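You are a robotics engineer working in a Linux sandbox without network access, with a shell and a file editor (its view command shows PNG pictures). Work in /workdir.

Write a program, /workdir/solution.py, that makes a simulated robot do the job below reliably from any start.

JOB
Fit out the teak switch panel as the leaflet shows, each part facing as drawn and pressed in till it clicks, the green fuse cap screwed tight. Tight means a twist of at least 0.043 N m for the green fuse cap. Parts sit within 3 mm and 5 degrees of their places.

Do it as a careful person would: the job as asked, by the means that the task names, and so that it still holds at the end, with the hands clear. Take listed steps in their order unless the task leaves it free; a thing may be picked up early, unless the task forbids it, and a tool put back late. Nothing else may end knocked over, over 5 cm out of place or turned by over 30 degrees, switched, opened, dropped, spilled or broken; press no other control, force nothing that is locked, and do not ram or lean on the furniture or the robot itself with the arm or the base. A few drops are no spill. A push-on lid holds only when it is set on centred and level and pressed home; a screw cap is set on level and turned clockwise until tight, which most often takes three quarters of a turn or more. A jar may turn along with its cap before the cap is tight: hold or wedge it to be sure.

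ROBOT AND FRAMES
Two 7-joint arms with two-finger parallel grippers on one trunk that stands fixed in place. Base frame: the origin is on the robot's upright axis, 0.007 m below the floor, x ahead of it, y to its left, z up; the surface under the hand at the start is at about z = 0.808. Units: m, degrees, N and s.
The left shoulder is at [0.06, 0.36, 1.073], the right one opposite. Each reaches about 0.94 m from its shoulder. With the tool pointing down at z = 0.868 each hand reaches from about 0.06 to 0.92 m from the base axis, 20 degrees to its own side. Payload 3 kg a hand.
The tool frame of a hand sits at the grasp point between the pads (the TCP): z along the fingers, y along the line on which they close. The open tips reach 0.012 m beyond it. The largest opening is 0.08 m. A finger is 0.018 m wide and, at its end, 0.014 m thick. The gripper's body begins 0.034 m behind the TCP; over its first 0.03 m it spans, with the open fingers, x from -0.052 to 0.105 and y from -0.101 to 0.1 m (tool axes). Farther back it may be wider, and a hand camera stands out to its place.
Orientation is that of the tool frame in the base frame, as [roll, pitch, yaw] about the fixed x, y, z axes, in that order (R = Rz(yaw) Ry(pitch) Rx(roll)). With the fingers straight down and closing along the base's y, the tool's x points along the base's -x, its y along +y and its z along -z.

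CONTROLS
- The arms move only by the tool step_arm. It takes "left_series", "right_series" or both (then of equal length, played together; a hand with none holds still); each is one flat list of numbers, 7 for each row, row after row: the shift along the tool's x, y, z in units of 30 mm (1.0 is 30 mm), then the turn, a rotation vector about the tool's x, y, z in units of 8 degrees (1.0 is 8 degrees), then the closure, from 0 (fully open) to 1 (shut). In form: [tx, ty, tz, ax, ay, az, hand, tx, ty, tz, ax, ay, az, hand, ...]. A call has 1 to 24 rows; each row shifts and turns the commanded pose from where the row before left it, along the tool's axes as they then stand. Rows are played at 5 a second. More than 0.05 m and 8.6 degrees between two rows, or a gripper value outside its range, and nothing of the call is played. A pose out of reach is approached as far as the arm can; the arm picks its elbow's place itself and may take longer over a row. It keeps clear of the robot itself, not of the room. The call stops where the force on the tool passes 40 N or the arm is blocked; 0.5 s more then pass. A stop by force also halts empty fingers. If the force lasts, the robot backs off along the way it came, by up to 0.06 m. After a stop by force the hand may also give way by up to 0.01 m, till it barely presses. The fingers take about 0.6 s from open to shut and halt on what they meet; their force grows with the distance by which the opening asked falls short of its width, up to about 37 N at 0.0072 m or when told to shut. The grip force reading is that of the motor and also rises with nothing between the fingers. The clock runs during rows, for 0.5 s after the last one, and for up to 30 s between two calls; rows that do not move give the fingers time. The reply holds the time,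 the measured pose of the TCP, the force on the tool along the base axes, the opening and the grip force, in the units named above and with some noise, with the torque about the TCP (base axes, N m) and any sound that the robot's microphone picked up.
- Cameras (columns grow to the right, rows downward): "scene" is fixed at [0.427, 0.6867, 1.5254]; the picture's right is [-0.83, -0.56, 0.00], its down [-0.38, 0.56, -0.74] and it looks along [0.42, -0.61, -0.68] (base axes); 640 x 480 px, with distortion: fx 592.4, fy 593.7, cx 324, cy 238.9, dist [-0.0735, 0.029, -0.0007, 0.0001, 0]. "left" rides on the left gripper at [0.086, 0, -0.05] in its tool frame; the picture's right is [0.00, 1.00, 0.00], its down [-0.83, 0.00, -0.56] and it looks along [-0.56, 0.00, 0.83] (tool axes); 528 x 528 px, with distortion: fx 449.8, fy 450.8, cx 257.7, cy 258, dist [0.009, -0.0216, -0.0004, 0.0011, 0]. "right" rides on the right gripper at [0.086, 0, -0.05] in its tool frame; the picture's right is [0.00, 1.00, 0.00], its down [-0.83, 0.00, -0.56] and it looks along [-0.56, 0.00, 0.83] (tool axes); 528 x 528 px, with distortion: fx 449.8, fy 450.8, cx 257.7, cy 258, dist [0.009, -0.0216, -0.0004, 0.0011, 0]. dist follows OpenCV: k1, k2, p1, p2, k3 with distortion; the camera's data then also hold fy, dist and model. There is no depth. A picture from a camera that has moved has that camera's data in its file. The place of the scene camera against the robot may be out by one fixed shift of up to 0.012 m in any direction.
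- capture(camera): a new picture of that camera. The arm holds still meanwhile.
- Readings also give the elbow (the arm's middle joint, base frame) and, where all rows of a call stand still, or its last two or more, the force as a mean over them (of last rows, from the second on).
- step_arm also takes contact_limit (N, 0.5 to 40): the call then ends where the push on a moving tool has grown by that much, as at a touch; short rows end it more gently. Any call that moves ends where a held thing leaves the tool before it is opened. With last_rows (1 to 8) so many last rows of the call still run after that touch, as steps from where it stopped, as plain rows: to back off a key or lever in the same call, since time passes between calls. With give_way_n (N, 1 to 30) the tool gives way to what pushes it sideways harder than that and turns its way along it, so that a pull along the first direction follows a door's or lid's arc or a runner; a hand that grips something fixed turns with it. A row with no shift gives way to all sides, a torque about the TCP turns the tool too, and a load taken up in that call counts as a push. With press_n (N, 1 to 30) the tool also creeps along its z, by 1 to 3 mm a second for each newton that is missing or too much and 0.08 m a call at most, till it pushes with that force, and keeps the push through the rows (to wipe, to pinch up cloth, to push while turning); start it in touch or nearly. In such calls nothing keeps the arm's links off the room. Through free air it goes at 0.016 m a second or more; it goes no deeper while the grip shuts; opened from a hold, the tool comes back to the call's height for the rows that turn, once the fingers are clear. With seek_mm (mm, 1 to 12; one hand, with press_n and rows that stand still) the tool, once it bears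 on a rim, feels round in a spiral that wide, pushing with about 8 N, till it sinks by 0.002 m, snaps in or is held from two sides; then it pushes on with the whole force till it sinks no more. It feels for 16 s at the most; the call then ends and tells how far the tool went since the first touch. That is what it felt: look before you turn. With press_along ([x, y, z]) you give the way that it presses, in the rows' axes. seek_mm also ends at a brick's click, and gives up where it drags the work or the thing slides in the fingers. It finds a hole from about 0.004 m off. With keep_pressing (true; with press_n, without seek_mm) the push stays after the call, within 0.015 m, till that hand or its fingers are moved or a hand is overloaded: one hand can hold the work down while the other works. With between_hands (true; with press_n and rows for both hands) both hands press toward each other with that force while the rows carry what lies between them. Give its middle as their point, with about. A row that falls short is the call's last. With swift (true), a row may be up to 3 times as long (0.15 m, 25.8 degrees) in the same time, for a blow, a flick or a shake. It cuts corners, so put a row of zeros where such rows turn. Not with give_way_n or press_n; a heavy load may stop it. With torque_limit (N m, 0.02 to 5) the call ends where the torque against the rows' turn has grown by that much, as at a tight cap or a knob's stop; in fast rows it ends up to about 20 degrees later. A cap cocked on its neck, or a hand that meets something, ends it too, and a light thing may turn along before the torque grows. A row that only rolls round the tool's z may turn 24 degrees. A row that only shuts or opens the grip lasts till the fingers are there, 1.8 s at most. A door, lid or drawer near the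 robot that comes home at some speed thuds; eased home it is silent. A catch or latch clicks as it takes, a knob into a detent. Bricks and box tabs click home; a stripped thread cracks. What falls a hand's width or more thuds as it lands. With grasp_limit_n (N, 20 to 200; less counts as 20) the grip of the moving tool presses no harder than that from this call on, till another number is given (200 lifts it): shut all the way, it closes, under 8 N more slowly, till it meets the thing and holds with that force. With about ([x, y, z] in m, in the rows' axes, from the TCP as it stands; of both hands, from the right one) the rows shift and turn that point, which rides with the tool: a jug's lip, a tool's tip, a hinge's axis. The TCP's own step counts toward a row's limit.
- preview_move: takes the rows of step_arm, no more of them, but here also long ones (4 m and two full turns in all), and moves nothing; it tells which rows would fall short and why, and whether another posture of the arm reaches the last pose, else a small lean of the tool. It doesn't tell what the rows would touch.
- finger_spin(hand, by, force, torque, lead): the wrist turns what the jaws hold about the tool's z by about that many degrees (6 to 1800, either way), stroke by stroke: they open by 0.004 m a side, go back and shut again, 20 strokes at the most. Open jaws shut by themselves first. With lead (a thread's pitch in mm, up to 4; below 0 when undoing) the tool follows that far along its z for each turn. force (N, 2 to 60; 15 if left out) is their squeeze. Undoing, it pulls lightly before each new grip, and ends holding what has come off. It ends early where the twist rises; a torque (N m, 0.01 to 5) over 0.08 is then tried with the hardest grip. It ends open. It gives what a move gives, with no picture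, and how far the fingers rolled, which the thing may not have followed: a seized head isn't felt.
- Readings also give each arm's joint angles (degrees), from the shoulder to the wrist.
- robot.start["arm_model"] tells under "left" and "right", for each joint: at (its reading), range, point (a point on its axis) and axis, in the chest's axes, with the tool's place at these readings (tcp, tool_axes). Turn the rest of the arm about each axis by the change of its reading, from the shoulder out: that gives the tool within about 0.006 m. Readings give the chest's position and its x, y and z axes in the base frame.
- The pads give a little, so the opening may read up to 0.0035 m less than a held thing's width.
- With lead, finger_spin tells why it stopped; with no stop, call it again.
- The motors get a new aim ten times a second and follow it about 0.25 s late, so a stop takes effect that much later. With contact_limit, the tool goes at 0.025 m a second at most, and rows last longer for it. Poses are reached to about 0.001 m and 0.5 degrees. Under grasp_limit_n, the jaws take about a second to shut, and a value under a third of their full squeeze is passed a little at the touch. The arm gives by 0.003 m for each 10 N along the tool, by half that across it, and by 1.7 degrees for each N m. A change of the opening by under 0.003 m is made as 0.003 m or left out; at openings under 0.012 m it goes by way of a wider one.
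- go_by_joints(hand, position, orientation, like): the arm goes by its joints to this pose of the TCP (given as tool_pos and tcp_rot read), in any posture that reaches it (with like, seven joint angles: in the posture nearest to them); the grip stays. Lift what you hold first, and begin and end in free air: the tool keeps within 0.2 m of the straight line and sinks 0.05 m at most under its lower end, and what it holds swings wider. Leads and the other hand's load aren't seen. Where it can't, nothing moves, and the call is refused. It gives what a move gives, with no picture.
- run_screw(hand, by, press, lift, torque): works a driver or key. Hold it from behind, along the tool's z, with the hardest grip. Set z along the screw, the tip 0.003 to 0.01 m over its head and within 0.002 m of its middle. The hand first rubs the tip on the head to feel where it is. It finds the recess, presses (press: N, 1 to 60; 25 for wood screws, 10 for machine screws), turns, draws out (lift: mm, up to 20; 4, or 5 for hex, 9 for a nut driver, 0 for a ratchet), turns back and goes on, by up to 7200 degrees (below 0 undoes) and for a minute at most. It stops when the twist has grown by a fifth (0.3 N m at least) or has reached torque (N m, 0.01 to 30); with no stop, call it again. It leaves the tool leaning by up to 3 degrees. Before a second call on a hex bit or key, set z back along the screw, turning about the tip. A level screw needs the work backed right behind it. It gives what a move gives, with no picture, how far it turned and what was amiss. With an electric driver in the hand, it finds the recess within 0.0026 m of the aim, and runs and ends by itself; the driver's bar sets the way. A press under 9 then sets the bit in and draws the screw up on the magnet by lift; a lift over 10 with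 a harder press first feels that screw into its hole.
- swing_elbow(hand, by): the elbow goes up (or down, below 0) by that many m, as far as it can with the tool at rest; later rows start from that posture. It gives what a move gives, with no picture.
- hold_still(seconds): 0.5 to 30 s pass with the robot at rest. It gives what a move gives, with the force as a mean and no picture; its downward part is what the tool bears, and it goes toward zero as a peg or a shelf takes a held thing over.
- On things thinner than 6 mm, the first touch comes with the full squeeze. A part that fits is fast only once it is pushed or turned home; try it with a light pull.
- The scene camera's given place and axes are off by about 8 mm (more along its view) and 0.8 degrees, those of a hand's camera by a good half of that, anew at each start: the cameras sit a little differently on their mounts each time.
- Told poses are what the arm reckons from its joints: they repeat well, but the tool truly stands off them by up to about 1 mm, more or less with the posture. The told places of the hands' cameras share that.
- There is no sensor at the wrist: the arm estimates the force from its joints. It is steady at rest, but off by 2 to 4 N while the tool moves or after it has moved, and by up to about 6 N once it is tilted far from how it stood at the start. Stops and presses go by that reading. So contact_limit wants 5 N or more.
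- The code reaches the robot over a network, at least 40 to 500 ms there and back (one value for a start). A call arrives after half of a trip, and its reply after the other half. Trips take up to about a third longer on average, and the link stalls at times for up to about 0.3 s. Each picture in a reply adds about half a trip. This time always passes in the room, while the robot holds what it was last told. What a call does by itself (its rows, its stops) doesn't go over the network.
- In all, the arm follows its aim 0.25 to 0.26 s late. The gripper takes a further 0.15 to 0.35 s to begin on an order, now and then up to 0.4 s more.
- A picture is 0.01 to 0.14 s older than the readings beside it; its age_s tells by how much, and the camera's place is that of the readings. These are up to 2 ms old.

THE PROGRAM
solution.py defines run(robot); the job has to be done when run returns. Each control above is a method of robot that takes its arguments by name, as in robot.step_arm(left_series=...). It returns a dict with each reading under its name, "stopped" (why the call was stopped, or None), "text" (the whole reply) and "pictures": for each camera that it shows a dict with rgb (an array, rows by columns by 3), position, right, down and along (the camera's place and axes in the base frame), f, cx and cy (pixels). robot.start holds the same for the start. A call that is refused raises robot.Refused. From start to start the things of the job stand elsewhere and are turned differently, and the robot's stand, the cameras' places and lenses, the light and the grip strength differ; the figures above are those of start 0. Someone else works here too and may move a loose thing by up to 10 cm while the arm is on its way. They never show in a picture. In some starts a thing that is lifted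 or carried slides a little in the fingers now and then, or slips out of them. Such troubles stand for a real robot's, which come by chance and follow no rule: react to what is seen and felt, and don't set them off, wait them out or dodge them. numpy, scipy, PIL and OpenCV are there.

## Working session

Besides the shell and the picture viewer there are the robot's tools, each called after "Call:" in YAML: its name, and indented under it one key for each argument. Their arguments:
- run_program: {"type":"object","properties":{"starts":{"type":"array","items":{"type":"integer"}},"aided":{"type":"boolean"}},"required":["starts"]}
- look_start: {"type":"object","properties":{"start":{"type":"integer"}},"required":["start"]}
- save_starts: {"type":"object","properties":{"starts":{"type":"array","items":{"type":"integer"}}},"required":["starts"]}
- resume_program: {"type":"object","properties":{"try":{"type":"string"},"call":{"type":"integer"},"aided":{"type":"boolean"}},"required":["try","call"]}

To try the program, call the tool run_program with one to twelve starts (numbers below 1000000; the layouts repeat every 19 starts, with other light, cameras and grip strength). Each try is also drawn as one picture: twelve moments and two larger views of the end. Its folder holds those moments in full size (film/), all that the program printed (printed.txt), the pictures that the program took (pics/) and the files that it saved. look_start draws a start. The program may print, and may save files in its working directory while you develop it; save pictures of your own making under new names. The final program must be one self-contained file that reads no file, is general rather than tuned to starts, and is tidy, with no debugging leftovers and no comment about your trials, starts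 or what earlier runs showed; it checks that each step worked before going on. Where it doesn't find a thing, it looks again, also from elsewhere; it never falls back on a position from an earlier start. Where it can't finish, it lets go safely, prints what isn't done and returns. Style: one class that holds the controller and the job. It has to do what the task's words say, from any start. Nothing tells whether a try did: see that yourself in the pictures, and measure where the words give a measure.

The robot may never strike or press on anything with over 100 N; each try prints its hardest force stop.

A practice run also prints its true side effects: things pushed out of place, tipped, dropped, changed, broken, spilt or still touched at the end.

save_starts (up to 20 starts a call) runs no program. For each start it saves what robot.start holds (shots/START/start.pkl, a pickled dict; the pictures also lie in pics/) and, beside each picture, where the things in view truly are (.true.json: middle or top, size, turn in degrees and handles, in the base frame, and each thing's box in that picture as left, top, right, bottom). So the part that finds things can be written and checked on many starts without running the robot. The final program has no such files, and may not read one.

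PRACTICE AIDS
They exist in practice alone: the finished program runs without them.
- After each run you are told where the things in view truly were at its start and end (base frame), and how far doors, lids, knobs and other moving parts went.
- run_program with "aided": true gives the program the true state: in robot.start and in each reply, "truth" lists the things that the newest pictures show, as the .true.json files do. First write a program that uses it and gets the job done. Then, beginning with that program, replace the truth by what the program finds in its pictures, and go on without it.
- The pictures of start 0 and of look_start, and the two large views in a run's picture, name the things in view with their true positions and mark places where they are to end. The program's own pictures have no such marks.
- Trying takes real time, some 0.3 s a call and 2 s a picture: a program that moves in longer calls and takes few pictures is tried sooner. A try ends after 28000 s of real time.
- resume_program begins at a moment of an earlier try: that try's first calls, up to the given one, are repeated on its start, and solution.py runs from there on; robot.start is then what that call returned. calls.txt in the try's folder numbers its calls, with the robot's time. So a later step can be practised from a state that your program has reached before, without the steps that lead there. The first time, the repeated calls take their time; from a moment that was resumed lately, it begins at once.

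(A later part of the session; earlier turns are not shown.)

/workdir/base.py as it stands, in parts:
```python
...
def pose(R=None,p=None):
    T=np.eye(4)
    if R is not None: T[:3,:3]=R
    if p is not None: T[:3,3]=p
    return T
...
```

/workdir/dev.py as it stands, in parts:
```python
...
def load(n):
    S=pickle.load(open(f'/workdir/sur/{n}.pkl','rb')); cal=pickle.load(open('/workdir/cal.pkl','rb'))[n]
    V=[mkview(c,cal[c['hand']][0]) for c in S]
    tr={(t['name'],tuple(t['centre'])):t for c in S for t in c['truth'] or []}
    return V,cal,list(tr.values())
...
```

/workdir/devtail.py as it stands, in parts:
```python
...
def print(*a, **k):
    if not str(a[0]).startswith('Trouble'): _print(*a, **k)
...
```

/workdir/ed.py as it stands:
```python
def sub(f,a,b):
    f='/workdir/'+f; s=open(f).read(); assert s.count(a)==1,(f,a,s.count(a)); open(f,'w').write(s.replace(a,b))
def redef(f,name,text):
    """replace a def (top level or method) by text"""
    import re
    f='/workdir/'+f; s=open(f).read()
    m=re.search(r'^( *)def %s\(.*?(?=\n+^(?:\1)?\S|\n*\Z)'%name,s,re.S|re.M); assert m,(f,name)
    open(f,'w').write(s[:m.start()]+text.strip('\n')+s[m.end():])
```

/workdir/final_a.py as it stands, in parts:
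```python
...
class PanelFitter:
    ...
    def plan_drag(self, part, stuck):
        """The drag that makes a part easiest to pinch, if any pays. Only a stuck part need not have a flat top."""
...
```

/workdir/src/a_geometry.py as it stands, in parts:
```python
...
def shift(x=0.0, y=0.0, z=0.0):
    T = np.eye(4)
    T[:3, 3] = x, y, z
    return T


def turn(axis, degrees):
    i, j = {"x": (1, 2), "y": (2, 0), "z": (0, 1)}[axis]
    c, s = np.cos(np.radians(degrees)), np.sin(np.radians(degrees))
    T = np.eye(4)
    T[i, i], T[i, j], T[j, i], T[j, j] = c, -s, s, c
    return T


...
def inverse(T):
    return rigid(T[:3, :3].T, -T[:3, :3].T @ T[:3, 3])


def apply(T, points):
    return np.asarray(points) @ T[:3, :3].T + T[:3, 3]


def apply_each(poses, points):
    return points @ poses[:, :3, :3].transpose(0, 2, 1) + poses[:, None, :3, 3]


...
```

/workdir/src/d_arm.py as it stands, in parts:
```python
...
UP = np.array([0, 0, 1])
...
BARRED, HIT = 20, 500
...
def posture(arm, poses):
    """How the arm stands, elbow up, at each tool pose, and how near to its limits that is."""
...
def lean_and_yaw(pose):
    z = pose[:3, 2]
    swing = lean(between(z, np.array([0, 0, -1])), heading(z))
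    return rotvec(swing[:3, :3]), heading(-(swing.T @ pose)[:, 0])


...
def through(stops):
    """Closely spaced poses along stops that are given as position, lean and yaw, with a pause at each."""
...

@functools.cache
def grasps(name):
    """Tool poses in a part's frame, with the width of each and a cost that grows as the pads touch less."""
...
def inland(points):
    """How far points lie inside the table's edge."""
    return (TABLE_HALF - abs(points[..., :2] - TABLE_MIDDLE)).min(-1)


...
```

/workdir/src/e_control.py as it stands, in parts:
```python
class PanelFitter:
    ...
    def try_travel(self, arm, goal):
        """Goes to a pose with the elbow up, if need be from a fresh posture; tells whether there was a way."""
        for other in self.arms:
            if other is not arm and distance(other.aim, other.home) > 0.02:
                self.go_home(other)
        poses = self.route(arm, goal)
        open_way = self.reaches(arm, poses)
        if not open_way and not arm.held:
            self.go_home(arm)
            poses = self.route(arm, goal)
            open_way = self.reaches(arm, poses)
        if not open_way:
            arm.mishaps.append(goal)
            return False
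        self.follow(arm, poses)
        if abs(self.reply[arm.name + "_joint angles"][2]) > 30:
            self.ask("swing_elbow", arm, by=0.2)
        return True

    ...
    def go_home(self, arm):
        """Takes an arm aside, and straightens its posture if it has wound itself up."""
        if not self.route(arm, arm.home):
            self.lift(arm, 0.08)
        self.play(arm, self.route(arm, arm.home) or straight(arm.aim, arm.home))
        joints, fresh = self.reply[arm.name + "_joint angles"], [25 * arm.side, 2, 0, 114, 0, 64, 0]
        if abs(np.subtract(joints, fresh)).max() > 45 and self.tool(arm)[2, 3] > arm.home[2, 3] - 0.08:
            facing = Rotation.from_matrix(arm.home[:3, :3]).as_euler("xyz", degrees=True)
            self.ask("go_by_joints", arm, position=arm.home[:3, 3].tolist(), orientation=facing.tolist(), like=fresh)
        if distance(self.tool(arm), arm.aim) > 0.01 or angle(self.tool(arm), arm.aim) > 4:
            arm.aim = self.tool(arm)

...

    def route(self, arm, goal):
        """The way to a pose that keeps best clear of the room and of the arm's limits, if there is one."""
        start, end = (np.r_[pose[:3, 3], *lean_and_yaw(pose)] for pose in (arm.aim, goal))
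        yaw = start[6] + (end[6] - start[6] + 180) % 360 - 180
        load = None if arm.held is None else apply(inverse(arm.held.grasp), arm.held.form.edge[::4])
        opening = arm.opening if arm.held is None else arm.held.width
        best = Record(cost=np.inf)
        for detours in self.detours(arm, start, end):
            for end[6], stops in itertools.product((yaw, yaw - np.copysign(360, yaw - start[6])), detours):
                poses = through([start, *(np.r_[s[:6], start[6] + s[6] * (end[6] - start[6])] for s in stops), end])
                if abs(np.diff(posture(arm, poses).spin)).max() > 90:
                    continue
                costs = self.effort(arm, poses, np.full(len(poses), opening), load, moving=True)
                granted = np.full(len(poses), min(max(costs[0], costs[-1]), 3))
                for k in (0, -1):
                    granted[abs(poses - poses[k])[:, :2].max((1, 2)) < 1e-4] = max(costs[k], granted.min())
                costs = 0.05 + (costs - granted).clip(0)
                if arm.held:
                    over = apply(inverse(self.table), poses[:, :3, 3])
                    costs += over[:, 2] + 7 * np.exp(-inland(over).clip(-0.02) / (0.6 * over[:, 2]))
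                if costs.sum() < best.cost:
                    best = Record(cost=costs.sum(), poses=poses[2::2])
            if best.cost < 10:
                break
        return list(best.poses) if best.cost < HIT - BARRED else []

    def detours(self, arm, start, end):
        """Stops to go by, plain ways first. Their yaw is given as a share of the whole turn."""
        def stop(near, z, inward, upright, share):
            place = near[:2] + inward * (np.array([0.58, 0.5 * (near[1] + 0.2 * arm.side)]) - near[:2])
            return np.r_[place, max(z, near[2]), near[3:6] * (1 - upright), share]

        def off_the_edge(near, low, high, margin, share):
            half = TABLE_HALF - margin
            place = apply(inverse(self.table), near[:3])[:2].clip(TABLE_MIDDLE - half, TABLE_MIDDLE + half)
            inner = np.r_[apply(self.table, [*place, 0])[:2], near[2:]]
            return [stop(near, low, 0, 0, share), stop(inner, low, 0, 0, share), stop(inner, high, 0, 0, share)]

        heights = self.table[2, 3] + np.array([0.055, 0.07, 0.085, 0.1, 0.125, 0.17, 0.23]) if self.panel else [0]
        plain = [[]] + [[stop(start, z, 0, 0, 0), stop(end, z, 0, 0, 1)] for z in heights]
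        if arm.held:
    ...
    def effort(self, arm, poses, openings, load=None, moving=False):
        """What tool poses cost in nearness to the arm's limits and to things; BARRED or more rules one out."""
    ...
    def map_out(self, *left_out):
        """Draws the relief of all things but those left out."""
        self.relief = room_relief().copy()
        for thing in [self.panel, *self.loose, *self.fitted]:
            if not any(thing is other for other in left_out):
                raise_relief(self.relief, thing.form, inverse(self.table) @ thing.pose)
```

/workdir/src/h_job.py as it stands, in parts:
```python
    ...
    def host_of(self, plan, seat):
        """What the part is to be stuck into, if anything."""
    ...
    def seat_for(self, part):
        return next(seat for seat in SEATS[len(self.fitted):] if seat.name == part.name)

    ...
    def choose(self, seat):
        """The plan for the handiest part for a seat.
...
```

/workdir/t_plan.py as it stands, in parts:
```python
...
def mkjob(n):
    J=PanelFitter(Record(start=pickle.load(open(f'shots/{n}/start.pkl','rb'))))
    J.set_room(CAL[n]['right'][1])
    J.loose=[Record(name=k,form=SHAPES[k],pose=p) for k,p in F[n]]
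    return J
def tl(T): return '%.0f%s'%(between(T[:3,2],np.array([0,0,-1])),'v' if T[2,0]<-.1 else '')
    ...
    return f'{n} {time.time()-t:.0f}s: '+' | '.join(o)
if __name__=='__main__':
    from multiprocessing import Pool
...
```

```bash
cd /workdir && cat > t_risk.py <<'E'
"""plays the plans of each layout offline and stores every carry in /tmp/carry_N.pkl"""
from t_plan import *
import copy
def slim(J):
    s=lambda p:dict(name=p.name,pose=p.pose.copy())
    return dict(loose=[s(p) for p in J.loose],fitted=[s(p) for p in J.fitted])
def go(n):
    J=mkjob(n); t=time.time(); out=[]; o=[]
    for seat in SEATS:
        for k in range(8):
            try: r=J.choose(seat)
            except RuntimeError as e: o.append(str(e)); break
            p=r.part
            d=J.plan_drag(p,r.cost>=HIT)
            if d: p.pose=d.motion@p.pose; o.append('drag '+p.name); continue
            if r.cost>=HIT: o.append('rake '+p.name); p.pose=shift(x=-.09)@p.pose; continue
            if r.cost>14: o.append('%s %.0f'%(p.name,r.cost))
            st=J.seat_for(p); host=J.host_of(r,st)
            J.loose=[x for x in J.loose if x is not p]
            out.append(dict(slim(J),n=n,name=p.name,arm=int(r.arm.name=='left'),grasp=r.grasp,width=r.width,start=shift(z=.03)@r.pick,
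                goal=shift(z=st.entry+.016 if host else .03)@r.place@r.grasp,final=r.final,cost=r.cost))
            p.pose=r.place
            if r.final: p.pose=J.panel.pose@seat.place; J.fitted.append(p); break
            J.loose.append(p)
        else: o.append('STUCK '+seat.name)
        if len(J.fitted)<=[s is seat for s in SEATS].index(True):
            J.fitted.append(Record(name=seat.name,form=SHAPES[seat.name],pose=J.panel.pose@seat.place))
    pickle.dump(out,open(f'/tmp/carry_{n}.pkl','wb'))
    return f'{n} {time.time()-t:.0f}s {len(out)} carries: '+' | '.join(o)
if __name__=='__main__':
    from multiprocessing import Pool
    cv2.setNumThreads(1); ns=list(map(int,sys.argv[1:])) or range(19)
    for s in Pool(2).imap(go,ns,1): print(s,flush=True)
E
timeout 1500 python t_risk.py > /tmp/risk.txt 2>&1 &
sleep 570; cat /tmp/risk.txt
```

```text
multiprocessing.pool.RemoteTraceback: 
"""
Traceback (most recent call last):
  File "/workdir/t_risk.py", line 8, in go
    J=mkjob(n); t=time.time(); out=[]; o=[]
  File "/workdir/t_plan.py", line 4, in mkjob
    J=PanelFitter(Record(start=pickle.load(open(f'shots/{n}/start.pkl','rb'))))
  File "/tmp/all.py", line 1048, in __init__
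    self.troubles = (RuntimeError, np.linalg.LinAlgError, robot.Refused)
                                                          ^^^^^^^^^^^^^
AttributeError: 'types.SimpleNamespace' object has no attribute 'Refused'
"""

The above exception was the direct cause of the following exception:

Traceback (most recent call last):
  File "/workdir/t_risk.py", line 33, in <module>
    for s in Pool(2).imap(go,ns,1): print(s,flush=True)
             ~~~~~~~~~~~~^^^^^^^^^
AttributeError: 'types.SimpleNamespace' object has no attribute 'Refused'
```

```bash
cd /workdir && sed -i "s/Record(start=pickle/Record(Refused=OSError,start=pickle/" t_plan.py && (timeout 2500 python t_risk.py > /tmp/risk.txt 2>&1 &) ; sleep 100; cat /tmp/risk.txt; cat src/f_looking.py
```

```text
0 70s 26 carries: socket guard 23 | rake fuse cap | fuse cap 15
1 68s 25 carries: pilot lamp 16 | drag blank
    # Looking.

    def things(self, *left_out):
        """Shapes and poses of what may stand in a camera's way."""
        standing = [self.panel, self.leaflet, *self.loose, *self.fitted]
        return [(thing.form, thing.pose) for thing in standing if not any(thing is t for t in left_out)]

    def look(self, arm):
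        picture = self.call("capture", camera=arm.name)["pictures"][arm.name]
        tool = camera_pose(picture) @ inverse(arm.told_mount)
        jaw = shift(y=self.reply[arm.name + "_opening"] / 2)
        view = Record(tool=tool, pose=tool @ arm.mount, fx=picture["f"], fy=picture.get("fy", picture["f"]),
                      cx=picture["cx"], cy=picture["cy"], dist=picture.get("dist", [0] * 5), tones=None,
                      rgb=cv2.GaussianBlur(picture["rgb"].astype(np.float32), (0, 0), 0.7),
                      fingers=[(FINGER, tool @ turn("z", a) @ jaw) for a in (0, 180)])
        if self.panel:
            self.balance(arm, view)
        return view

    def balance(self, arm, view):
        """Sets a picture's colours against the cloth, or from close by against how it has looked so far."""
        cream = np.median(arm.creams, axis=0)
        view.close = view.tool[2, 3] < self.panel.pose[2, 3] + 0.11
        cloth = ground_grid(self.table, (-0.135, 0.26), (-0.385, 0.385), 4 * MM).reshape(-1, 3)
        pixels, inside = project(view, cloth)
        inside[inside] = ~hidden(cloth[inside], view.pose[:3, 3], self.things() + view.fingers)
        if inside.sum() > 1200 and not view.close:
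            cream, mean = cream_of(view.rgb, pixels[inside])
            arm.creams.append(mean)
        view.tones = tones_of(view.rgb) - np.float32(cream)
        view.tones[(view.rgb.max(-1) > 248) & (view.rgb.min(-1) > 200), 1:] = PAINTS["white"][1:3]

    def look_at(self, arm, point, facing, reach):
        """Takes a picture of a point, with the tool facing as asked or as near to that as is safe."""
        changes = list(itertools.product((0, 12, 24), range(0, 360, 45), range(-60, 61, 20), (1, 1.2, 1.5)))
        poses = []
        for tilt, toward, yaw, farther in changes:
            turned = lean(tilt, toward) @ turn("z", yaw) @ facing
            poses.append(shift(*point - apply(turned @ arm.mount, [0, 0, reach * farther])) @ turned)
        return self.look_from(arm, np.array(poses), abs(np.array(changes)) @ [0.08, 0, 0.04, 4])

    def look_from(self, arm, poses, fees):
        """Takes a picture from the best of some tool poses that the arm gets to."""
        arm.opening = OPEN
        for _ in range(3):
            costs = self.effort(arm, poses, np.full(len(poses), OPEN), moving=True) + self.qualms(arm, poses)
            if self.try_travel(arm, poses[np.argmin(costs + fees)]):
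                return self.look(arm)
        raise RuntimeError(f"the {arm.name} arm does not get to where it has to look")

    def set_room(self, pose):
        """Takes the pose in which the panel is first found, and with it that of the table and the leaflet."""
        self.panel = Record(name="panel", form=PANEL, pose=pose)
        self.table = pose @ shift(z=-PANEL_HEIGHT)
        self.leaflet = Record(form=LEAFLET, pose=self.table @ LEAFLET_PLACE)
        self.map_out()

    def move_panel(self, pose):
        """Follows the panel and what is fitted to it, where it has slid over the table."""
        gone = inverse(self.panel.pose) @ pose
        motion = self.panel.pose @ shift(*gone[:2, 3]) @ turn("z", heading(gone[:, 0])) @ inverse(self.panel.pose)
        if np.linalg.norm(apply(gone, PANEL.corners) - PANEL.corners, axis=1).max() > 1.5 * MM:
            for thing in [self.panel, *self.fitted]:
                thing.pose = motion @ thing.pose

    def find_panel(self):
        for arm, (x, y) in itertools.product(self.arms, ((0.56, 0.03), (0.5, 0.25), (0.45, -0.05))):
            self.travel(arm, shift(x, y * arm.side, arm.shoulder[2] + 0.03) @ DOWN)
            found = spot_panel(self.look(arm), np.arange(0.79, 0.92, 0.012), range(-30, 31, 3))
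            if found.support > 0.55:
                self.set_room(shift(*found.pose[:3, 3]) @ turn("z", heading(found.pose[:, 0])))
                return
        raise RuntimeError("the panel is not in sight")

    def calibrate(self, arm):
        """Measures how the hand's camera truly sits, from pictures of the panel from five sides."""
        pose, sightings = self.panel.pose, []
        toward = heading(pose[:3, 3] - arm.shoulder)
        for yaw, tilt in ((0, 20), (70, 8), (0, 0), (-70, 8), (-150, 30)):
            facing = lean(tilt, toward) @ turn("z", toward + arm.side * yaw) @ DOWN
            view = self.look_at(arm, apply(pose, [-0.015, 0, 0]), facing, 0.255)
            view.tones = None
            heights, yaws = pose[2, 3] + np.arange(-3, 4) * 6 * MM, heading(pose[:, 0]) + np.r_[-1.5, 0, 1.5]
            found = max(spot_panel(view, heights, yaws),
                        fit(PANEL, pose, [view], (15, 15, 15, 1.5, 1.5, 4), axes=pose, reaches=(4, 2, 1.2)),
                        key=lambda result: result.support)
            if found.support > 0.6:
                doubt = np.linalg.inv(found.sharpness) + np.diag([0.3, 0.3, 0.3, 0.08, 0.08, 0.08]) ** 2
                weight = np.linalg.inv(np.linalg.cholesky(doubt))
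                sightings.append((view.tool, inverse(view.pose) @ found.pose, weight))
                arm.mount, pose = adjust_mount(arm.mount, arm.told_mount, pose, sightings)
        if len(sightings) < 3:
            raise RuntimeError(f"the {arm.name} camera does not make out the panel")
        return pose

    def survey(self):
        """Finds the panel and the loose parts anew, and looks from elsewhere while any is amiss."""
        views, ahead = [], heading(self.table[:, 0])
        for outlooks in OUTLOOKS:
            self.map_out()
            for arm in sorted(self.arms, key=lambda arm: -distance(arm.aim, arm.home)):
                for x, y, yaw, tilt in outlooks + self.chance.normal(0, [0.005, 0.005, 4, 1], (len(outlooks), 4)):
                    facing = lean(tilt, ahead) @ turn("z", ahead + arm.side * yaw) @ DOWN
                    views.append(self.look_at(arm, apply(self.table, [x, y * arm.side, 0]), facing, 0.325))
            self.follow_panel(views)
            self.gather(views)
            if not self.amiss():
                break
        self.map_out()

    def follow_panel(self, views):
        def fit_at(guess):
            return fit(assembly(len(self.fitted)), guess, plain, (8, 8, 1, 0.2, 0.2, 4), reaches=(6, 3, 1.5))

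        plain, pose = [Record(**vars(view) | {"tones": None}) for view in views], self.panel.pose
        seen = fit_at(pose)
        for view in plain:
            if seen.support < 0.45:
                guess = spot_panel(view, [pose[2, 3]], heading(pose[:, 0]) + np.arange(-30, 31, 3)).pose
                seen = max(seen, fit_at(guess), key=lambda found: found.support)
        if seen.support > 0.35:
            self.move_panel(seen.pose)

    def wanted(self):
        return [seat.name for seat in SEATS[len(self.fitted):]] + ["block"]

    def amiss(self):
        """The names of the parts that have not been made out clearly."""
        return Counter(self.wanted()[:-1]) - Counter(part.name for part in self.loose if rating(part) > 1.45)

    def gather(self, views):
        """Makes out the loose parts: where they were, at rest on the table, in the open seat, or astray."""
        known, self.loose = self.loose, []
        others, seat = self.things(), SEATS[len(self.fitted)]
        guesses = [(part.name, part.pose) for part in known]
        guesses += propose(set(self.wanted()), views, self.table, (-0.17, 0.3), (-0.42, 0.42), others)
        found = [examine(name, pose, views, others) for name, pose in guesses]
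        found += [examine(seat.name, self.panel.pose @ seat.place @ turn("x", tilt) @ shift(z=z), views, others, ASKEW)
                  for z in np.arange(MM, seat.entry, 3 * MM) for tilt in (-15, 0, 15)]
        self.name_parts(found, known, views)
        for name in self.amiss():
            self.loose = [part for part in self.loose if rating(part) > 1.45]
            for poses in self.strays(name, views):
                finds = [examine(name, pose, views, self.things(), ASKEW, (4, 3, 2, 1.2)) for pose in poses]
                found += finds
                if any(rating(part) > 1.5 and convincing(part) and self.can_lie(part) for part in finds):
                    break
            self.name_parts(found, known, views)

    def strays(self, name, views):
        """Sets of poses to try for a part that has fallen: lying on the panel, wedged in a slot, or anyhow."""
        yield [pose for level in (0, 12 * MM) for _, pose in
               propose([name], views, self.panel.pose @ shift(z=level), (-0.12, 0.12), (-0.15, 0.15), self.things())]
        yield [self.panel.pose @ seat.place @ shift(pitch / 8 * MM, 0, 13 * MM) @ turn("y", pitch) @ turn("z", yaw)
               for seat in SEATS[len(self.fitted):] for family in (NARROW, WIDE) if {name, seat.name} <= set(family)
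               for pitch in range(-45, 46, 15) for yaw in range(0, 360 // TURNS_ALIKE[name], 180)]
        self.map_out()
        surface = np.dstack([relief_cells(), self.relief[0] - MARGINS[0]])[::2, ::2]
        surface[inland(surface) < 0, 2] = 10
        yield from hunt(name, apply(self.table, surface), views, self.things(), self.chance)

    def can_lie(self, part):
        """Whether a find is clear of the panel's wood, the table, the leaflet and other parts, and does not float."""
        points = apply(part.pose, part.form.edge)
        by_panel, over = apply(inverse(self.panel.pose), points), apply(inverse(self.table), points)
        outside = depth(PANEL.hulls[0], by_panel)
        in_row = (abs(abs(by_panel[:, 0]) - max(ROWS) * MM) < 0.024) & (by_panel[:, 2] > -0.026)
        return (in_row[outside < -2.5 * MM].all() and outside.max() > 7 * MM and inland(over.mean(0)) > 0
                and -3.5 * MM < over[:, 2].min() < (0.07 if outside.min() < 0.02 else 0.036)
                and depth(LEAFLET.hulls[0], apply(inverse(self.leaflet.pose), points.mean(0))) > 5 * MM
                and not any(overlap(part, other) for other in self.loose + self.fitted))

    def name_parts(self, found, known, views):
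        """Takes the best finds as the loose parts, and shares the wanted names out among them."""
        self.loose = []
        for part in sorted(filter(convincing, found), key=lambda part: -part.merit):
            if self.can_lie(part):
                self.loose.append(part)
        wanted = self.wanted()
        options = [readings(part, views, self.things(part)) for part in self.loose]
        worth = np.zeros((len(options), len(wanted)))
        for (i, named), (j, name) in itertools.product(enumerate(options), enumerate(wanted)):
            if name in named:
                stayed = any(old.name == name and distance(old.pose, named[name].pose) < 5 * MM for old in known)
                worth[i, j] = max(named[name].merit / (named[name].sight + 300) + 0.05 * stayed, 0)
        self.loose = []
        for i, j in zip(*linear_sum_assignment(worth, maximize=True)):
            if worth[i, j] > 0.5 * worth[i].max():
                part = options[i][wanted[j]]
                part.odds = {name: min(rating(other) - rating(part), 0) for name, other in options[i].items()}
                self.loose.append(part)

    def check_neighbours(self, view, part):
        """Makes sure that the things around a part still lie as they did, and refreshes their poses."""
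        for other in self.loose:
            if other is not part and distance(other.pose, part.pose) < 0.15:
                others = self.things(other) + [(part.form, part.pose)]
                seen = examine(other.name, other.pose, [view], others, (2, 2, 0.5, 1, 1, 2), (3, 1.5))
                if seen.sight > 250 and rating(seen) < 0.4:
                    raise RuntimeError(f"the {other.name} is no longer where it was")
                if seen.sight > 400 and rating(seen) > 1.7:
                    other.pose = seen.pose

    def recognise(self, view, part):
        """Corrects a part's name and facing where a close picture plainly shows otherwise."""
        others = self.things(part)
        believed = examine(part.name, part.pose, [view], others, (1, 1, 1, 1, 1, 2), (2, 1.2))
        best = max(readings(part, [view], others, (1, 1, 1, 1, 1, 2)).values(),
                   key=lambda option: rating(option) + part.odds[option.name] * (option.name != part.name))
        if rating(best) + part.odds[best.name] < rating(believed) + 0.2 or best.name not in self.wanted():
            return True
        kin = [other for other in self.loose if other.name == best.name != part.name]
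        if kin:
            mistaken = max(kin, key=lambda other: other.odds[part.name])
            mistaken.name, mistaken.form = part.name, part.form
        part.name, part.form, part.pose = best.name, best.form, best.pose
        return False

    def review(self, view, part):
        """Refreshes a part's pose from a close picture."""
        self.check_neighbours(view, part)
        seen = max((examine(part.name, shift(x * MM, y * MM) @ part.pose, [view], self.things(part),
                            (3, 3, 0.7, 1, 1, 4), (3, 2, 1.2)) for x in (-3, 0, 3) for y in (-3, 0, 3)),
                   key=lambda found: rating(found) - 30 * distance(found.pose, part.pose))
        part.pose = seen.pose
        if not self.recognise(view, part):
            seen = examine(part.name, part.pose, [view], self.things(part))
        if rating(seen) < 1.3:
            raise RuntimeError(f"the {part.name} is no longer where it was")

    def check_square(self, view, part):
        """Measures how far a part that was pinched askew has come square to the pads."""
        square = view.tool @ inverse(part.grasp)
        unmoved = min(view.tool @ inverse(part.picked) @ part.pose @ symmetries(part.name),
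                      key=lambda pose: angle(pose, square))
        if angle(unmoved, square) > 10:
            seen = max((examine(part.name, shift(*y * MM * view.tool[:3, 1]) @ pose, [view], (),
                                (1.5, 2, 1.5, 1, 1, 1), (2, 1.5, 0.7), view.tool)
                        for pose in [square, *straight(square, unmoved, sweep=4)] for y in (-3, 0, 3)), key=rating)
            part.grasp = inverse(seen.pose) @ view.tool

    def check_hold(self, arm, view):
        """Measures how the part sits in the fingers, and tells whether that is about as it was thought to."""
        def trial(x, z, pitch, twist, freedom):
            pose = view.tool @ shift(x * MM, 0, z * MM) @ turn("y", pitch) @ turn("z", twist) @ inverse(part.grasp)
            return examine(part.name, pose, [view], (), (3, 0.7, 3, *freedom), (3, 1.5, 0.7), view.tool)

        def merit(seen):
            length, found = traced(part.form, seen.pose, view)
            slid, turned = np.linalg.norm(departure(seen.pose, expected, view.tool).reshape(2, 3), axis=1)
            doubt = (seen is not steady) + slid ** 0.5 + (turned > 2) * (1 + turned ** 0.5)
            return 2 * (found - 0.3 * length) / max(usual, length / 1.3) + 0.3 * seen.colour - 0.1 * doubt

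        part = arm.held
        if self.reply[arm.name + "_opening"] < part.width - 6 * MM:
            raise RuntimeError(f"the {part.name} has left the fingers")
        expected = view.tool @ inverse(part.grasp)
        usual = traced(part.form, expected, view)[0] + 1
        steady = examine(part.name, expected, [view], (), (1, 0.4, 0.15, 0.2, 0.15, 0.3), (1.5, 0.7),
                         view.tool @ turn("y", -55))
        trials = [steady]
        for x, z in itertools.product((-3, 0, 3), (-3, 0, 3, 6)):
            trials += [trial(x, z, 0, 0, (1, 0.3, 1)), *(trial(x, z, a, 0, (1, 4, 1)) for a in (-8, 0, 8))]
        if max(trials, key=merit).support < 0.5:
            shifts = (-12, -6, 0, 6, 12)
            wide = [*itertools.product(shifts, shifts, range(-45, 46, 15), [0]),
                    *itertools.product(shifts[1:4], shifts[1:4], (-15, 0, 15), (-20, -10, 10, 20))]
            trials += [trial(*start, (3, 5, 3)) for start in wide]
        seen = max(trials, key=merit)
        if rating(seen) < 1 or seen.support < 0.25:
            raise RuntimeError(f"the {part.name} is not made out in the fingers")
        part.pose, part.support = seen.pose, seen.support
        self.recognise(view, part)
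        part.grasp = inverse(part.pose) @ view.tool
        return distance(part.pose, expected) < 2.5 * MM and angle(part.pose, expected) < 3

    def sight(self, view, host, *carried):
        """The pose of the panel or the block, as the arm that took a close picture reckons it."""
        form = assembly(len(self.fitted)) if host is self.panel else host.form
        others = self.things(host, *self.fitted) + [(part.form, part.pose) for part in carried]
        plain = [Record(**vars(view) | {"tones": None})]
        fits = [fit(form, host.pose, plain, (1.5, 1.5, 1, 0.1, 0.1, 0.4), others, reaches=(2, 1, 0.6))]
        fits += [fit(form, host.pose @ shift(x * MM, y * MM), plain, (4, 4, 0.7, 0.1, 0.1, 3), others,
                     reaches=(3, 2, 1, 0.6)) for x in (-5, 0, 5) for y in (-5, 0, 5)]
        seen = max(fits, key=lambda found: found.support - 10 * distance(found.pose, host.pose))
        a_slot_off = [fit(form, seen.pose @ shift(y=y * MM), plain, (1.5, 1.5, 1, 0.1, 0.1, 1), others,
                          reaches=(2, 1, 0.6)).support for y in (-PITCH, PITCH)]
        least, lead = (0.42, 0.09) if distance(seen.pose, host.pose) > 2 * MM else (0.35, 0.17)
        if seen.support < max(least, max(a_slot_off) - lead):
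            raise RuntimeError(f"the {host.name} is no longer where it was")
        if host is self.panel:
            self.move_panel(seen.pose)
        return seen.pose

    def check_seated(self, view, part, place, entry):
        """Measures how a part stands over its place."""
        others = self.things(part)
        seen = max((examine(part.name, shift(z=z) @ place, [view], others, (1, 1, 2, 2, 2, 2), (2, 1, 0.7))
                    for z in np.arange(MM, entry, 2 * MM)), key=rating)
        part.pose = seen.pose
        if rating(seen) < 1.25 or angle(seen.pose, place) > 8 or not self.recognise(view, part):
            raise RuntimeError(f"the {part.name} does not stand in its seat")

    def inspect(self):
        """Looks the finished panel over from two sides, to be sure that each part is still in its seat."""
        self.map_out()
        ahead, views = heading(self.table[:, 0]), []
        for arm in self.arms:
            facing = lean(10, ahead) @ turn("z", ahead - 20 * arm.side) @ DOWN
            views.append(self.look_at(arm, apply(self.panel.pose, [-0.02, 0, 0]), facing, 0.28))
        self.follow_panel(views)
        for part in self.fitted:
            colour, sight = colour_match(part.form, part.pose, views, self.things(part))
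            if colour <= -0.3 * sight:
                raise RuntimeError(f"the {part.name} is not made out in its seat")
```

```bash
cd /workdir && cat > t_route.py <<'E'
from t_plan import *
def risk(points):
    return 0.5*np.exp(-inland(points.mean(-2)).clip(-0.01)/(0.45*points[...,2].min(-1).clip(0)+3*MM))
def setup(J,c):
    fat=lambda x:Record(**x,form=SHAPES[x['name']])
    J.loose=[fat(x) for x in c['loose']]; J.fitted=[fat(x) for x in c['fitted']]; J.map_out()
    arm=J.arms[c['arm']]; arm.aim=c['start']; arm.held=Record(name=c['name'],form=SHAPES[c['name']],grasp=c['grasp'],width=c['width']+MM)
    return arm
def go(n):
    J=mkjob(n); o=[]
    for i,c in enumerate(pickle.load(open(f'/tmp/carry_{n}.pkl','rb'))):
        arm=setup(J,c); t=time.time(); R=J.route(arm,c['goal']); t=time.time()-t
        if not R: o.append((n,i,c['name'],1,1,0,t,'NO ROUTE')); continue
        R=np.array([c['start'],*R]); P=apply_each(inverse(J.table)@R@inverse(c['grasp']),arm.held.form.edge[::4]); r=risk(P); k=r.argmax()
        m=lambda k:'%.0f,%.0f,%.0f'%(*P[k].mean(0)[:2]/MM,P[k,:,2].min()/MM)
        o.append((n,i,c['name'],r.max(),r.mean(),len(R),t,f"{arm.name[0]} {tl(R[0])}>{tl(R[-1])} {'F' if c['final'] else 'S'} from {m(0)} ({100*r[0]:.0f}) worst {m(k)} at {k}/{len(R)} to {m(-1)} ({100*r[-1]:.0f})"))
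    return o
if __name__=='__main__':
    from multiprocessing import Pool
    cv2.setNumThreads(1); ns=list(map(int,sys.argv[1:])) or range(19)
    A=sum(Pool(2).map(go,ns,1),[])
    for a in sorted(A,key=lambda a:-a[3])[:28]: print('%d.%d %s max %.0f mean %.0f'%(a[0],a[1],a[2][:9],100*a[3],100*a[4]),a[7])
    B=np.array([a[3:7] for a in A if a[3]<1]); print(len(A),len(B),'mean of max %.3f, mean of mean %.3f, rows %.0f, secs %.1f'%tuple(B.mean(0)),'pcts',np.percentile(B[:,0],[25,50,75,90]))
E
sleep 560; cat /tmp/risk.txt
```

```text
0 70s 26 carries: socket guard 23 | rake fuse cap | fuse cap 15
1 68s 25 carries: pilot lamp 16 | drag blank
2 85s 27 carries: fuse cap 24
3 97s 26 carries: drag fuse holder | switch 14
4 88s 26 carries: fuse holder 14 | drag switch | switch 16
5 60s 25 carries: fuse cap 25
6 88s 25 carries: fuse holder 31 | drag switch | fuse cap 21
7 37s 26 carries: 
8 83s 27 carries: drag bell push | knob 15
9 69s 28 carries: drag switch | fuse cap 19
10 68s 27 carries: drag switch | socket guard 14 | fuse cap 17
11 84s 28 carries: switch 16 | socket guard 19 | fuse cap 15
12 29s 22 carries: switch 14 | fuse cap 14
13 87s 25 carries: drag fuse holder
14 82s 28 carries: fuse cap 28
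15 59s 26 carries: drag fuse holder | switch 16 | fuse cap 16
16 46s 24 carries: fuse cap 21
17 64s 25 carries: fuse cap 17
```

```bash
cd /workdir && sleep 30; tail -1 /tmp/risk.txt; time python t_route.py
```

```text
18 64s 26 carries: drag regulator | fuse cap 20
3.18 switch max 100 mean 100 NO ROUTE
7.8 switch max 100 mean 100 NO ROUTE
11.3 switch max 100 mean 100 NO ROUTE
4.13 blank max 41 mean 19 r 50v>40 F from -133,278,29 (21) worst -139,103,68 at 13/31 to -42,35,62 (2)
6.5 switch max 35 mean 5 r 40v>50 F from -132,96,29 (21) worst -132,96,81 at 4/43 to 43,11,62 (0)
3.19 bell push max 34 mean 13 r 78>10v F from -131,76,27 (18) worst -131,76,80 at 4/25 to -43,-81,62 (2)
8.20 knob max 32 mean 6 l 50>50 S from 235,383,29 (17) worst 235,383,81 at 4/56 to 28,182,30 (0)
1.14 switch max 32 mean 8 l 50v>35 F from 131,382,31 (17) worst 131,382,83 at 4/25 to -42,11,62 (2)
12.5 switch max 30 mean 5 r 83>0 F from -126,197,29 (14) worst -126,197,83 at 4/33 to 43,-12,62 (0)
2.12 main swit max 28 mean 16 r 30>30 F from 195,-348,30 (2) worst 195,-348,192 at 8/43 to -42,69,62 (2)
7.17 switch max 28 mean 8 r 45v>40 F from -68,315,30 (0) worst -127,132,65 at 14/36 to -42,-58,62 (2)
16.17 bell push max 26 mean 8 r 50v>35 F from -79,261,30 (1) worst -125,85,68 at 13/32 to -42,-80,62 (2)
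17.11 blank max 26 mean 6 l 29v>55 F from 125,368,30 (7) worst 125,368,99 at 4/32 to -42,35,62 (2)
15.5 switch max 25 mean 7 r 48>30v S from -126,-338,28 (13) worst -126,-338,60 at 3/21 to -3,-201,30 (0)
18.23 knob max 25 mean 3 l 18>20 F from 51,386,29 (21) worst 51,386,39 at 2/31 to 42,-69,82 (0)
2.9 switch max 25 mean 12 l 8v>5 S from -124,-182,27 (12) worst -124,-182,64 at 3/31 to -69,315,30 (0)
3.5 switch max 24 mean 3 l 22v>15v S from -124,-31,25 (11) worst -124,-31,62 at 3/44 to -61,273,30 (0)
17.1 fuse hold max 24 mean 3 l 9>5 S from -122,-37,29 (11) worst -122,-37,67 at 3/42 to -72,303,30 (1)
5.4 switch max 24 mean 7 r 50v>35 F from -117,278,30 (9) worst -117,278,83 at 4/25 to 43,11,62 (0)
6.8 switch max 24 mean 15 l 9v>5 S from -123,-132,29 (12) worst -123,-132,63 at 3/37 to -89,241,30 (2)
15.17 switch max 23 mean 7 r 50v>35 F from -78,266,30 (1) worst -122,83,64 at 14/34 to -42,-58,62 (2)
6.2 fuse hold max 23 mean 10 r 41>40 S from 213,-344,29 (2) worst 213,-344,150 at 6/42 to -85,273,30 (1)
1.2 fuse hold max 21 mean 3 r 5>5 S from -91,-378,30 (13) worst -91,-378,50 at 2/35 to -45,-255,30 (0)
11.6 switch max 21 mean 11 r 2>5 S from -120,205,26 (9) worst -120,205,61 at 3/31 to -71,-199,30 (1)
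16.15 switch max 21 mean 1 r 40>40 S from -130,-343,29 (18) worst -130,-343,34 at 2/54 to 30,-183,30 (0)
13.6 switch max 21 mean 9 l 25>25 S from -117,-213,29 (8) worst -117,-213,66 at 3/35 to -62,306,30 (0)
2.5 switch max 19 mean 2 l 29>55v S from -121,234,30 (11) worst -121,234,51 at 2/38 to -66,318,30 (0)
14.25 knob max 19 mean 5 r 7>10 F from -112,172,31 (7) worst -112,172,71 at 3/29 to 42,-69,82 (0)
492 489 mean of max 0.053, mean of mean 0.015, rows 30, secs 0.9 pcts [0.017 0.031 0.068 0.123]
real	3m44.227s
user	7m3.947s
sys	0m0.327s
```

```bash
cd /workdir && cp -r src /tmp/src_034 && python - <<'E'
from ed import *
sub('src/d_arm.py','''@functools.cache
def room_relief():''','''def peril(points):
    """The rough chance that a part ends on the floor if it drops from where its points are."""
    return 0.5 * np.exp(-inland(points.mean(-2)).clip(-0.01) / (0.45 * points[..., 2].min(-1).clip(0) + 3 * MM))


@functools.cache
def room_relief():''')
redef('src/e_control.py','route','''
    def route(self, arm, goal):
        """The way to a pose that keeps best clear of the room and of the arm's limits; without poses if none does.

        A held part is kept low and away from the table's edge.
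        """
        start, end = (np.r_[pose[:3, 3], *lean_and_yaw(pose)] for pose in (arm.aim, goal))
        yaw = start[6] + (end[6] - start[6] + 180) % 360 - 180
        best = Record(cost=HIT - BARRED, poses=[])
        for detours in self.detours(arm, goal, start, end):
            for end[6], stops in itertools.product((yaw, yaw - np.copysign(360, yaw - start[6])), detours):
                poses = through([start, *(np.r_[s[:6], start[6] + s[6] * (end[6] - start[6])] for s in stops), end])
                if abs(np.diff(posture(arm, poses).spin)).max() > 90:
                    continue
                costs, perils = self.hazards(arm, poses)
                granted = np.full(len(poses), min(max(costs[0], costs[-1]), 3))
                for k in (0, -1):
                    granted[abs(poses - poses[k])[:, :2].max((1, 2)) < 1e-4] = max(costs[k], granted.min())
                cost = (0.05 + (costs - granted).clip(0) + 8 * perils).sum() + 150 * perils.max()
                if cost < best.cost:
                    best = Record(cost=cost, poses=list(poses[2::2]))
            if best.cost < (25 if arm.held else 10):
                break
        return best

    def hazards(self, arm, poses):
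        """What tool poses on a way cost, and in what peril they put the held part."""
        if arm.held is None:
            return self.effort(arm, poses, np.full(len(poses), arm.opening), moving=True), np.zeros(len(poses))
        load = apply(inverse(arm.held.grasp), arm.held.form.edge[::4])
        return (self.effort(arm, poses, np.full(len(poses), arm.held.width), load, moving=True),
                peril(apply_each(inverse(self.table) @ poses, load)))

    def steps_inland(self, arm, pose):
        """For several heights, the level step that takes the held part best away from the edge before it is raised."""
        steps = np.array([(self.table @ turn("z", toward))[:3, 0] * length
                          for toward in range(0, 360, 15) for length in (0.03, 0.06, 0.1, 0.15)])
        for up in (0, 0.015, 0.03, 0.045) if self.hazards(arm, shift(z=0.05) @ pose[None])[1] > 0.03 else ():
            ways = [[*np.linspace(0, step, 11) + up * UP, step + 0.05 * UP] for step in steps]
            poses = np.array([shift(*place) @ pose for way in ways for place in way])
            costs, perils = (values.reshape(len(steps), -1) for values in self.hazards(arm, poses))
            yield steps[np.argmin(costs.max(1) + 100 * (perils.max(1) + perils[:, -1]))] + up * UP
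''')
redef('src/e_control.py','detours','''
    def detours(self, arm, goal, start, end):
        """Stops to go by, plain ways first. Their yaw is given as a share of the whole turn."""
        def stop(near, z, inward, upright, share):
            place = near[:2] + inward * (np.array([0.58, 0.5 * (near[1] + 0.2 * arm.side)]) - near[:2])
            return np.r_[place, max(z, near[2]), near[3:6] * (1 - upright), share]

        def climb(near, step, z, share):
            inner = near + np.pad(step, (0, 4))
            return [stop(near, inner[2], 0, 0, share), stop(inner, 0, 0, 0, share), stop(inner, z, 0, 0, share)]

        heights = self.table[2, 3] + np.array([0.055, 0.07, 0.085, 0.1, 0.125, 0.17, 0.23]) if self.panel else [0]
        firsts, lasts = ([np.zeros(3), *self.steps_inland(arm, pose)] for pose in (arm.aim, goal))
        yield [[]] + [climb(start, first, z, 0) + climb(end, last, z, 1)[::-1]
                      for z in heights for first in firsts for last in lasts]
        yield [[stop(start, z, 0, 0, 0), stop(start, z, *leaving, share), stop(end, z, *coming, 1 - share),
                stop(end, z, 0, 0, 1)]
               for z in heights[-4:] for share in (0, 0.3)
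               for leaving, coming in itertools.product(((0, 1), (0.5, 0), (0.8, 1)), repeat=2)]
''')
import re
s=open('src/e_control.py').read()
s=s.replace('poses = self.route(arm, goal)\n','poses = self.route(arm, goal).poses\n').replace('self.route(arm, arm.home)','self.route(arm, arm.home).poses')
open('src/e_control.py','w').write(s)
E
grep -n "route(" src/*.py; python - <<'E'
s=open('/workdir/t_route.py').read()
s=s.replace("R=J.route(arm,c['goal']);","R=J.route(arm,c['goal']).poses;")
s=s.replace("    arm=J.arms[c['arm']];","    if 'low' not in c: c['start']=shift(z=np.clip(.4*inland(apply(inverse(J.table),c['start'][:3,3])),.01,.03)-.03)@c['start']\n    arm=J.arms[c['arm']];")
open('/workdir/t_route.py','w').write(s)
E
time python t_route.py
```

```text
src/e_control.py:101:        poses = self.route(arm, goal).poses
src/e_control.py:105:            poses = self.route(arm, goal).poses
src/e_control.py:121:        if not self.route(arm, arm.home).poses:
src/e_control.py:123:        self.play(arm, self.route(arm, arm.home).poses or straight(arm.aim, arm.home))
src/e_control.py:136:    def route(self, arm, goal):
3.18 switch max 100 mean 100 NO ROUTE
7.8 switch max 100 mean 100 NO ROUTE
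11.3 switch max 100 mean 100 NO ROUTE
8.20 knob max 32 mean 5 l 50>50 S from 235,383,9 (4) worst 235,383,81 at 4/56 to 28,182,30 (0)
4.13 blank max 30 mean 5 r 50v>40 F from -133,278,9 (7) worst -133,278,54 at 3/38 to -42,35,62 (2)
6.5 switch max 30 mean 4 r 40v>50 F from -132,96,9 (6) worst -132,96,54 at 3/39 to 43,11,62 (0)
3.19 bell push max 28 mean 4 r 78>10v F from -131,76,7 (4) worst -131,76,52 at 3/41 to -43,-81,62 (2)
12.12 socket max 26 mean 7 r 30>30 F from 180,-340,29 (1) worst 150,-340,195 at 13/47 to -43,-23,62 (2)
6.8 switch max 21 mean 2 l 9v>5 S from -123,-132,10 (2) worst -123,-132,55 at 3/52 to -89,241,30 (2)
17.1 fuse hold max 21 mean 2 l 9>5 S from -122,-37,11 (2) worst -122,-37,56 at 3/43 to -72,303,30 (1)
12.5 switch max 21 mean 4 r 83>0 F from -126,197,9 (3) worst -111,171,83 at 7/30 to 43,-12,62 (0)
3.5 switch max 20 mean 5 l 22v>15v S from -124,-31,5 (1) worst -124,-31,47 at 3/40 to -61,273,30 (0)
15.5 switch max 18 mean 2 r 48>30v S from -126,-338,8 (2) worst -126,-338,38 at 3/30 to -3,-201,30 (0)
7.20 cover fra max 16 mean 7 r 0>0 F from 160,-258,29 (0) worst 160,-258,213 at 9/39 to 42,-2,73 (0)
13.19 cover fra max 16 mean 7 r 0>0 F from 159,-258,30 (0) worst 159,-258,213 at 9/39 to 42,-2,73 (0)
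11.21 cover fra max 16 mean 7 r 0>0 F from 159,-258,29 (0) worst 159,-258,212 at 9/39 to 42,-2,73 (0)
9.26 fuse cap max 15 mean 2 r 51>50 S from -71,-383,10 (5) worst -71,-383,25 at 2/27 to -81,-172,30 (1)
15.17 switch max 15 mean 6 r 50v>35 F from -78,266,24 (0) worst -20,282,211 at 15/49 to -42,-58,62 (2)
6.2 fuse hold max 15 mean 5 r 41>40 S from 213,-344,23 (1) worst -85,273,105 at 37/44 to -85,273,30 (1)
2.12 main swit max 15 mean 5 r 30>30 F from 195,-348,26 (2) worst 135,-348,87 at 9/34 to -42,69,62 (2)
12.18 socket gu max 14 mean 1 r 1>0 F from 118,-372,13 (2) worst 118,-372,43 at 3/48 to -48,-23,73 (3)
6.19 cover fra max 14 mean 6 r 0>0 F from 159,-258,30 (0) worst -53,-212,153 at 16/38 to 42,-2,73 (0)
11.6 switch max 13 mean 2 r 2>5 S from -120,205,9 (1) worst -105,179,61 at 7/43 to -71,-199,30 (1)
5.4 switch max 12 mean 3 r 50v>35 F from -117,278,10 (1) worst -117,278,40 at 3/34 to 43,11,62 (0)
13.1 fuse hold max 12 mean 2 r 24v>60 F from 170,-347,24 (1) worst 170,-347,77 at 4/39 to 43,58,62 (0)
1.4 switch max 12 mean 2 r 50v>35 F from -106,298,13 (0) worst -106,298,58 at 3/36 to 43,34,62 (0)
18.2 switch max 11 mean 1 r 34v>50 F from -113,-238,11 (1) worst -113,-238,41 at 3/41 to 43,34,62 (0)
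1.2 fuse hold max 11 mean 1 r 5>5 S from -91,-378,10 (3) worst -91,-378,25 at 2/41 to -45,-255,30 (0)
492 489 mean of max 0.035, mean of mean 0.009, rows 31, secs 0.7 pcts [0.011 0.025 0.036 0.073]
real	3m2.941s
user	5m50.552s
sys	0m5.726s
```

```bash
cd /workdir && cat > t_noroute.py <<'E'
from t_route import *
for a in sys.argv[1:]:
    n,i=map(int,a.split('.')); J=mkjob(n); c=pickle.load(open(f'/tmp/carry_{n}.pkl','rb'))[i]; arm=setup(J,c)
    mm=lambda T:(apply(inverse(J.table),T[:3,3])/MM).round()
    print(a,c['name'],arm.name,'cost %.1f'%c['cost'],mm(c['start']),tl(c['start']),'->',mm(c['goal']),tl(c['goal']),c['final'])
    for T in (c['start'],c['goal']):
        P=np.array([shift(z=z)@T for z in np.arange(0,.1,.012)]); print('  ',J.hazards(arm,P)[0].round(0),posture(arm,P).leeway[:,[0,-1]].round(1).tolist(),posture(arm,P).spin[0].round())
    R=J.route(arm,c['goal']); print('  route',R.cost,[mm(p).tolist() for p in R.poses[::4]])
E
python t_noroute.py 3.18 7.8 11.3 12.12 15.17 8.20 7.20
```

```text
3.18 switch right cost 14.1 [ -80. -335.   42.] 54v -> [-42. -61.  96.] 30 True
   [  2.  12.  22.  34.  47.  60.  75.  91. 109.] [[9.5, 10.0], [0.7, 0.4], [0.2, 0.4], [0.0, -0.5]] -158.0
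   [5. 0. 0. 0. 0. 0. 0. 0. 0.] [[5.5, 5.3], [1.7, 2.1], [2.2, 2.3], [1.2, 0.9]] 122.0
  route 480 []
7.8 switch right cost 3.2 [-138. -101.   29.] 55v -> [ 42. -19.  94.] 35 True
   [ 4.  7. 16. 27. 37. 49. 62. 76. 91.] [[11.8, 12.3], [1.1, 0.6], [0.1, 0.3], [0.0, -0.4]] -157.0
   [5. 1. 0. 0. 0. 0. 0. 0. 0.] [[3.9, 3.8], [1.8, 2.1], [2.1, 2.2], [1.1, 0.9]] 124.0
  route 480 []
11.3 switch right cost 2.8 [ -98. -247.   37.] 54v -> [42. 29. 91.] 30 True
   [ 2.  2.  6. 17. 28. 41. 55. 70. 87.] [[10.0, 10.5], [0.8, 0.4], [0.1, 0.3], [0.1, -0.4]] -156.0
   [5. 0. 0. 0. 0. 0. 0. 0. 0.] [[1.5, 1.3], [2.1, 2.4], [2.3, 2.4], [0.7, 0.5]] 137.0
  route 480 []
12.12 socket right cost 3.6 [ 176. -328.   64.] 30 -> [-55. -23.  97.] 30 True
   [2. 2. 2. 2. 2. 2. 2. 2. 2.] [[0.7, 0.6], [2.5, 2.8], [2.3, 2.4], [3.9, 3.8]] -40.0
   [6. 1. 0. 0. 0. 0. 0. 0. 0.] [[8.0, 8.2], [0.3, 0.7], [2.0, 2.3], [3.3, 2.8]] -60.0
  route 95.98115161969923 [[176.0, -328.0, 64.0], [146.0, -328.0, 64.0], [146.0, -328.0, 147.0], [146.0, -328.0, 230.0], [126.0, -243.0, 230.0], [104.0, -147.0, 230.0], [82.0, -50.0, 230.0], [59.0, 47.0, 230.0], [51.0, 83.0, 195.0], [51.0, 83.0, 112.0], [-11.0, 21.0, 112.0], [-55.0, -23.0, 104.0]]
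15.17 switch right cost 2.4 [-86. 261.  44.] 50v -> [-43. -65.  94.] 35 True
   [1. 1. 1. 1. 1. 1. 1. 1. 1.] [[2.8, 3.3], [0.1, 0.1], [0.6, 1.2], [1.9, 1.9]] 101.0
   [5. 0. 0. 0. 0. 0. 0. 0. 0.] [[6.5, 6.5], [1.5, 1.8], [1.9, 2.1], [1.4, 1.1]] 115.0
  route 71.20142177789877 [[-86.0, 261.0, 51.0], [-57.0, 269.0, 74.0], [-28.0, 277.0, 107.0], [-28.0, 277.0, 196.0], [-21.0, 252.0, 230.0], [-4.0, 185.0, 230.0], [13.0, 119.0, 230.0], [30.0, 52.0, 230.0], [48.0, -14.0, 230.0], [54.0, -39.0, 194.0], [54.0, -39.0, 109.0], [-30.0, -62.0, 109.0]]
8.20 knob left cost 15.1 [233. 381.  28.] 50 -> [ 26. 185.  49.] 50 False
   [4. 3. 3. 3. 3. 3. 2. 2. 2.] [[0.0, 0.6], [0.6, 0.7], [1.8, 1.9], [3.0, 3.0]] -69.0
   [0. 0. 0. 0. 0. 0. 0. 0. 0.] [[5.8, 6.3], [1.3, 1.4], [1.3, 1.5], [2.0, 1.6]] 99.0
  route 101.54510383642385 [[233.0, 381.0, 40.0], [222.0, 378.0, 100.0], [136.0, 352.0, 100.0], [49.0, 326.0, 100.0], [-37.0, 300.0, 100.0], [-60.0, 280.0, 100.0], [-37.0, 254.0, 100.0], [-13.0, 227.0, 100.0], [11.0, 201.0, 100.0], [26.0, 185.0, 100.0], [26.0, 185.0, 100.0], [26.0, 185.0, 100.0], [26.0, 185.0, 100.0], [26.0, 185.0, 75.0]]
7.20 cover frame right cost 2.7 [ 102. -258.   47.] 0 -> [ 42. -60.  90.] 0 True
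   [1. 1. 1. 1. 1. 1. 1. 1. 1.] [[3.0, 2.8], [2.0, 2.5], [3.0, 3.0], [3.6, 3.6]] 51.0
   [1. 0. 0. 0. 0. 0. 0. 0. 0.] [[3.3, 2.8], [2.2, 2.7], [3.0, 3.0], [4.5, 4.5]] -22.0
  route 77.93261834810068 [[102.0, -258.0, 58.0], [102.0, -258.0, 150.0], [102.0, -258.0, 230.0], [27.0, -239.0, 230.0], [0.0, -211.0, 230.0], [15.0, -158.0, 230.0], [30.0, -106.0, 230.0], [42.0, -60.0, 230.0], [42.0, -60.0, 195.0], [42.0, -60.0, 101.0]]
```

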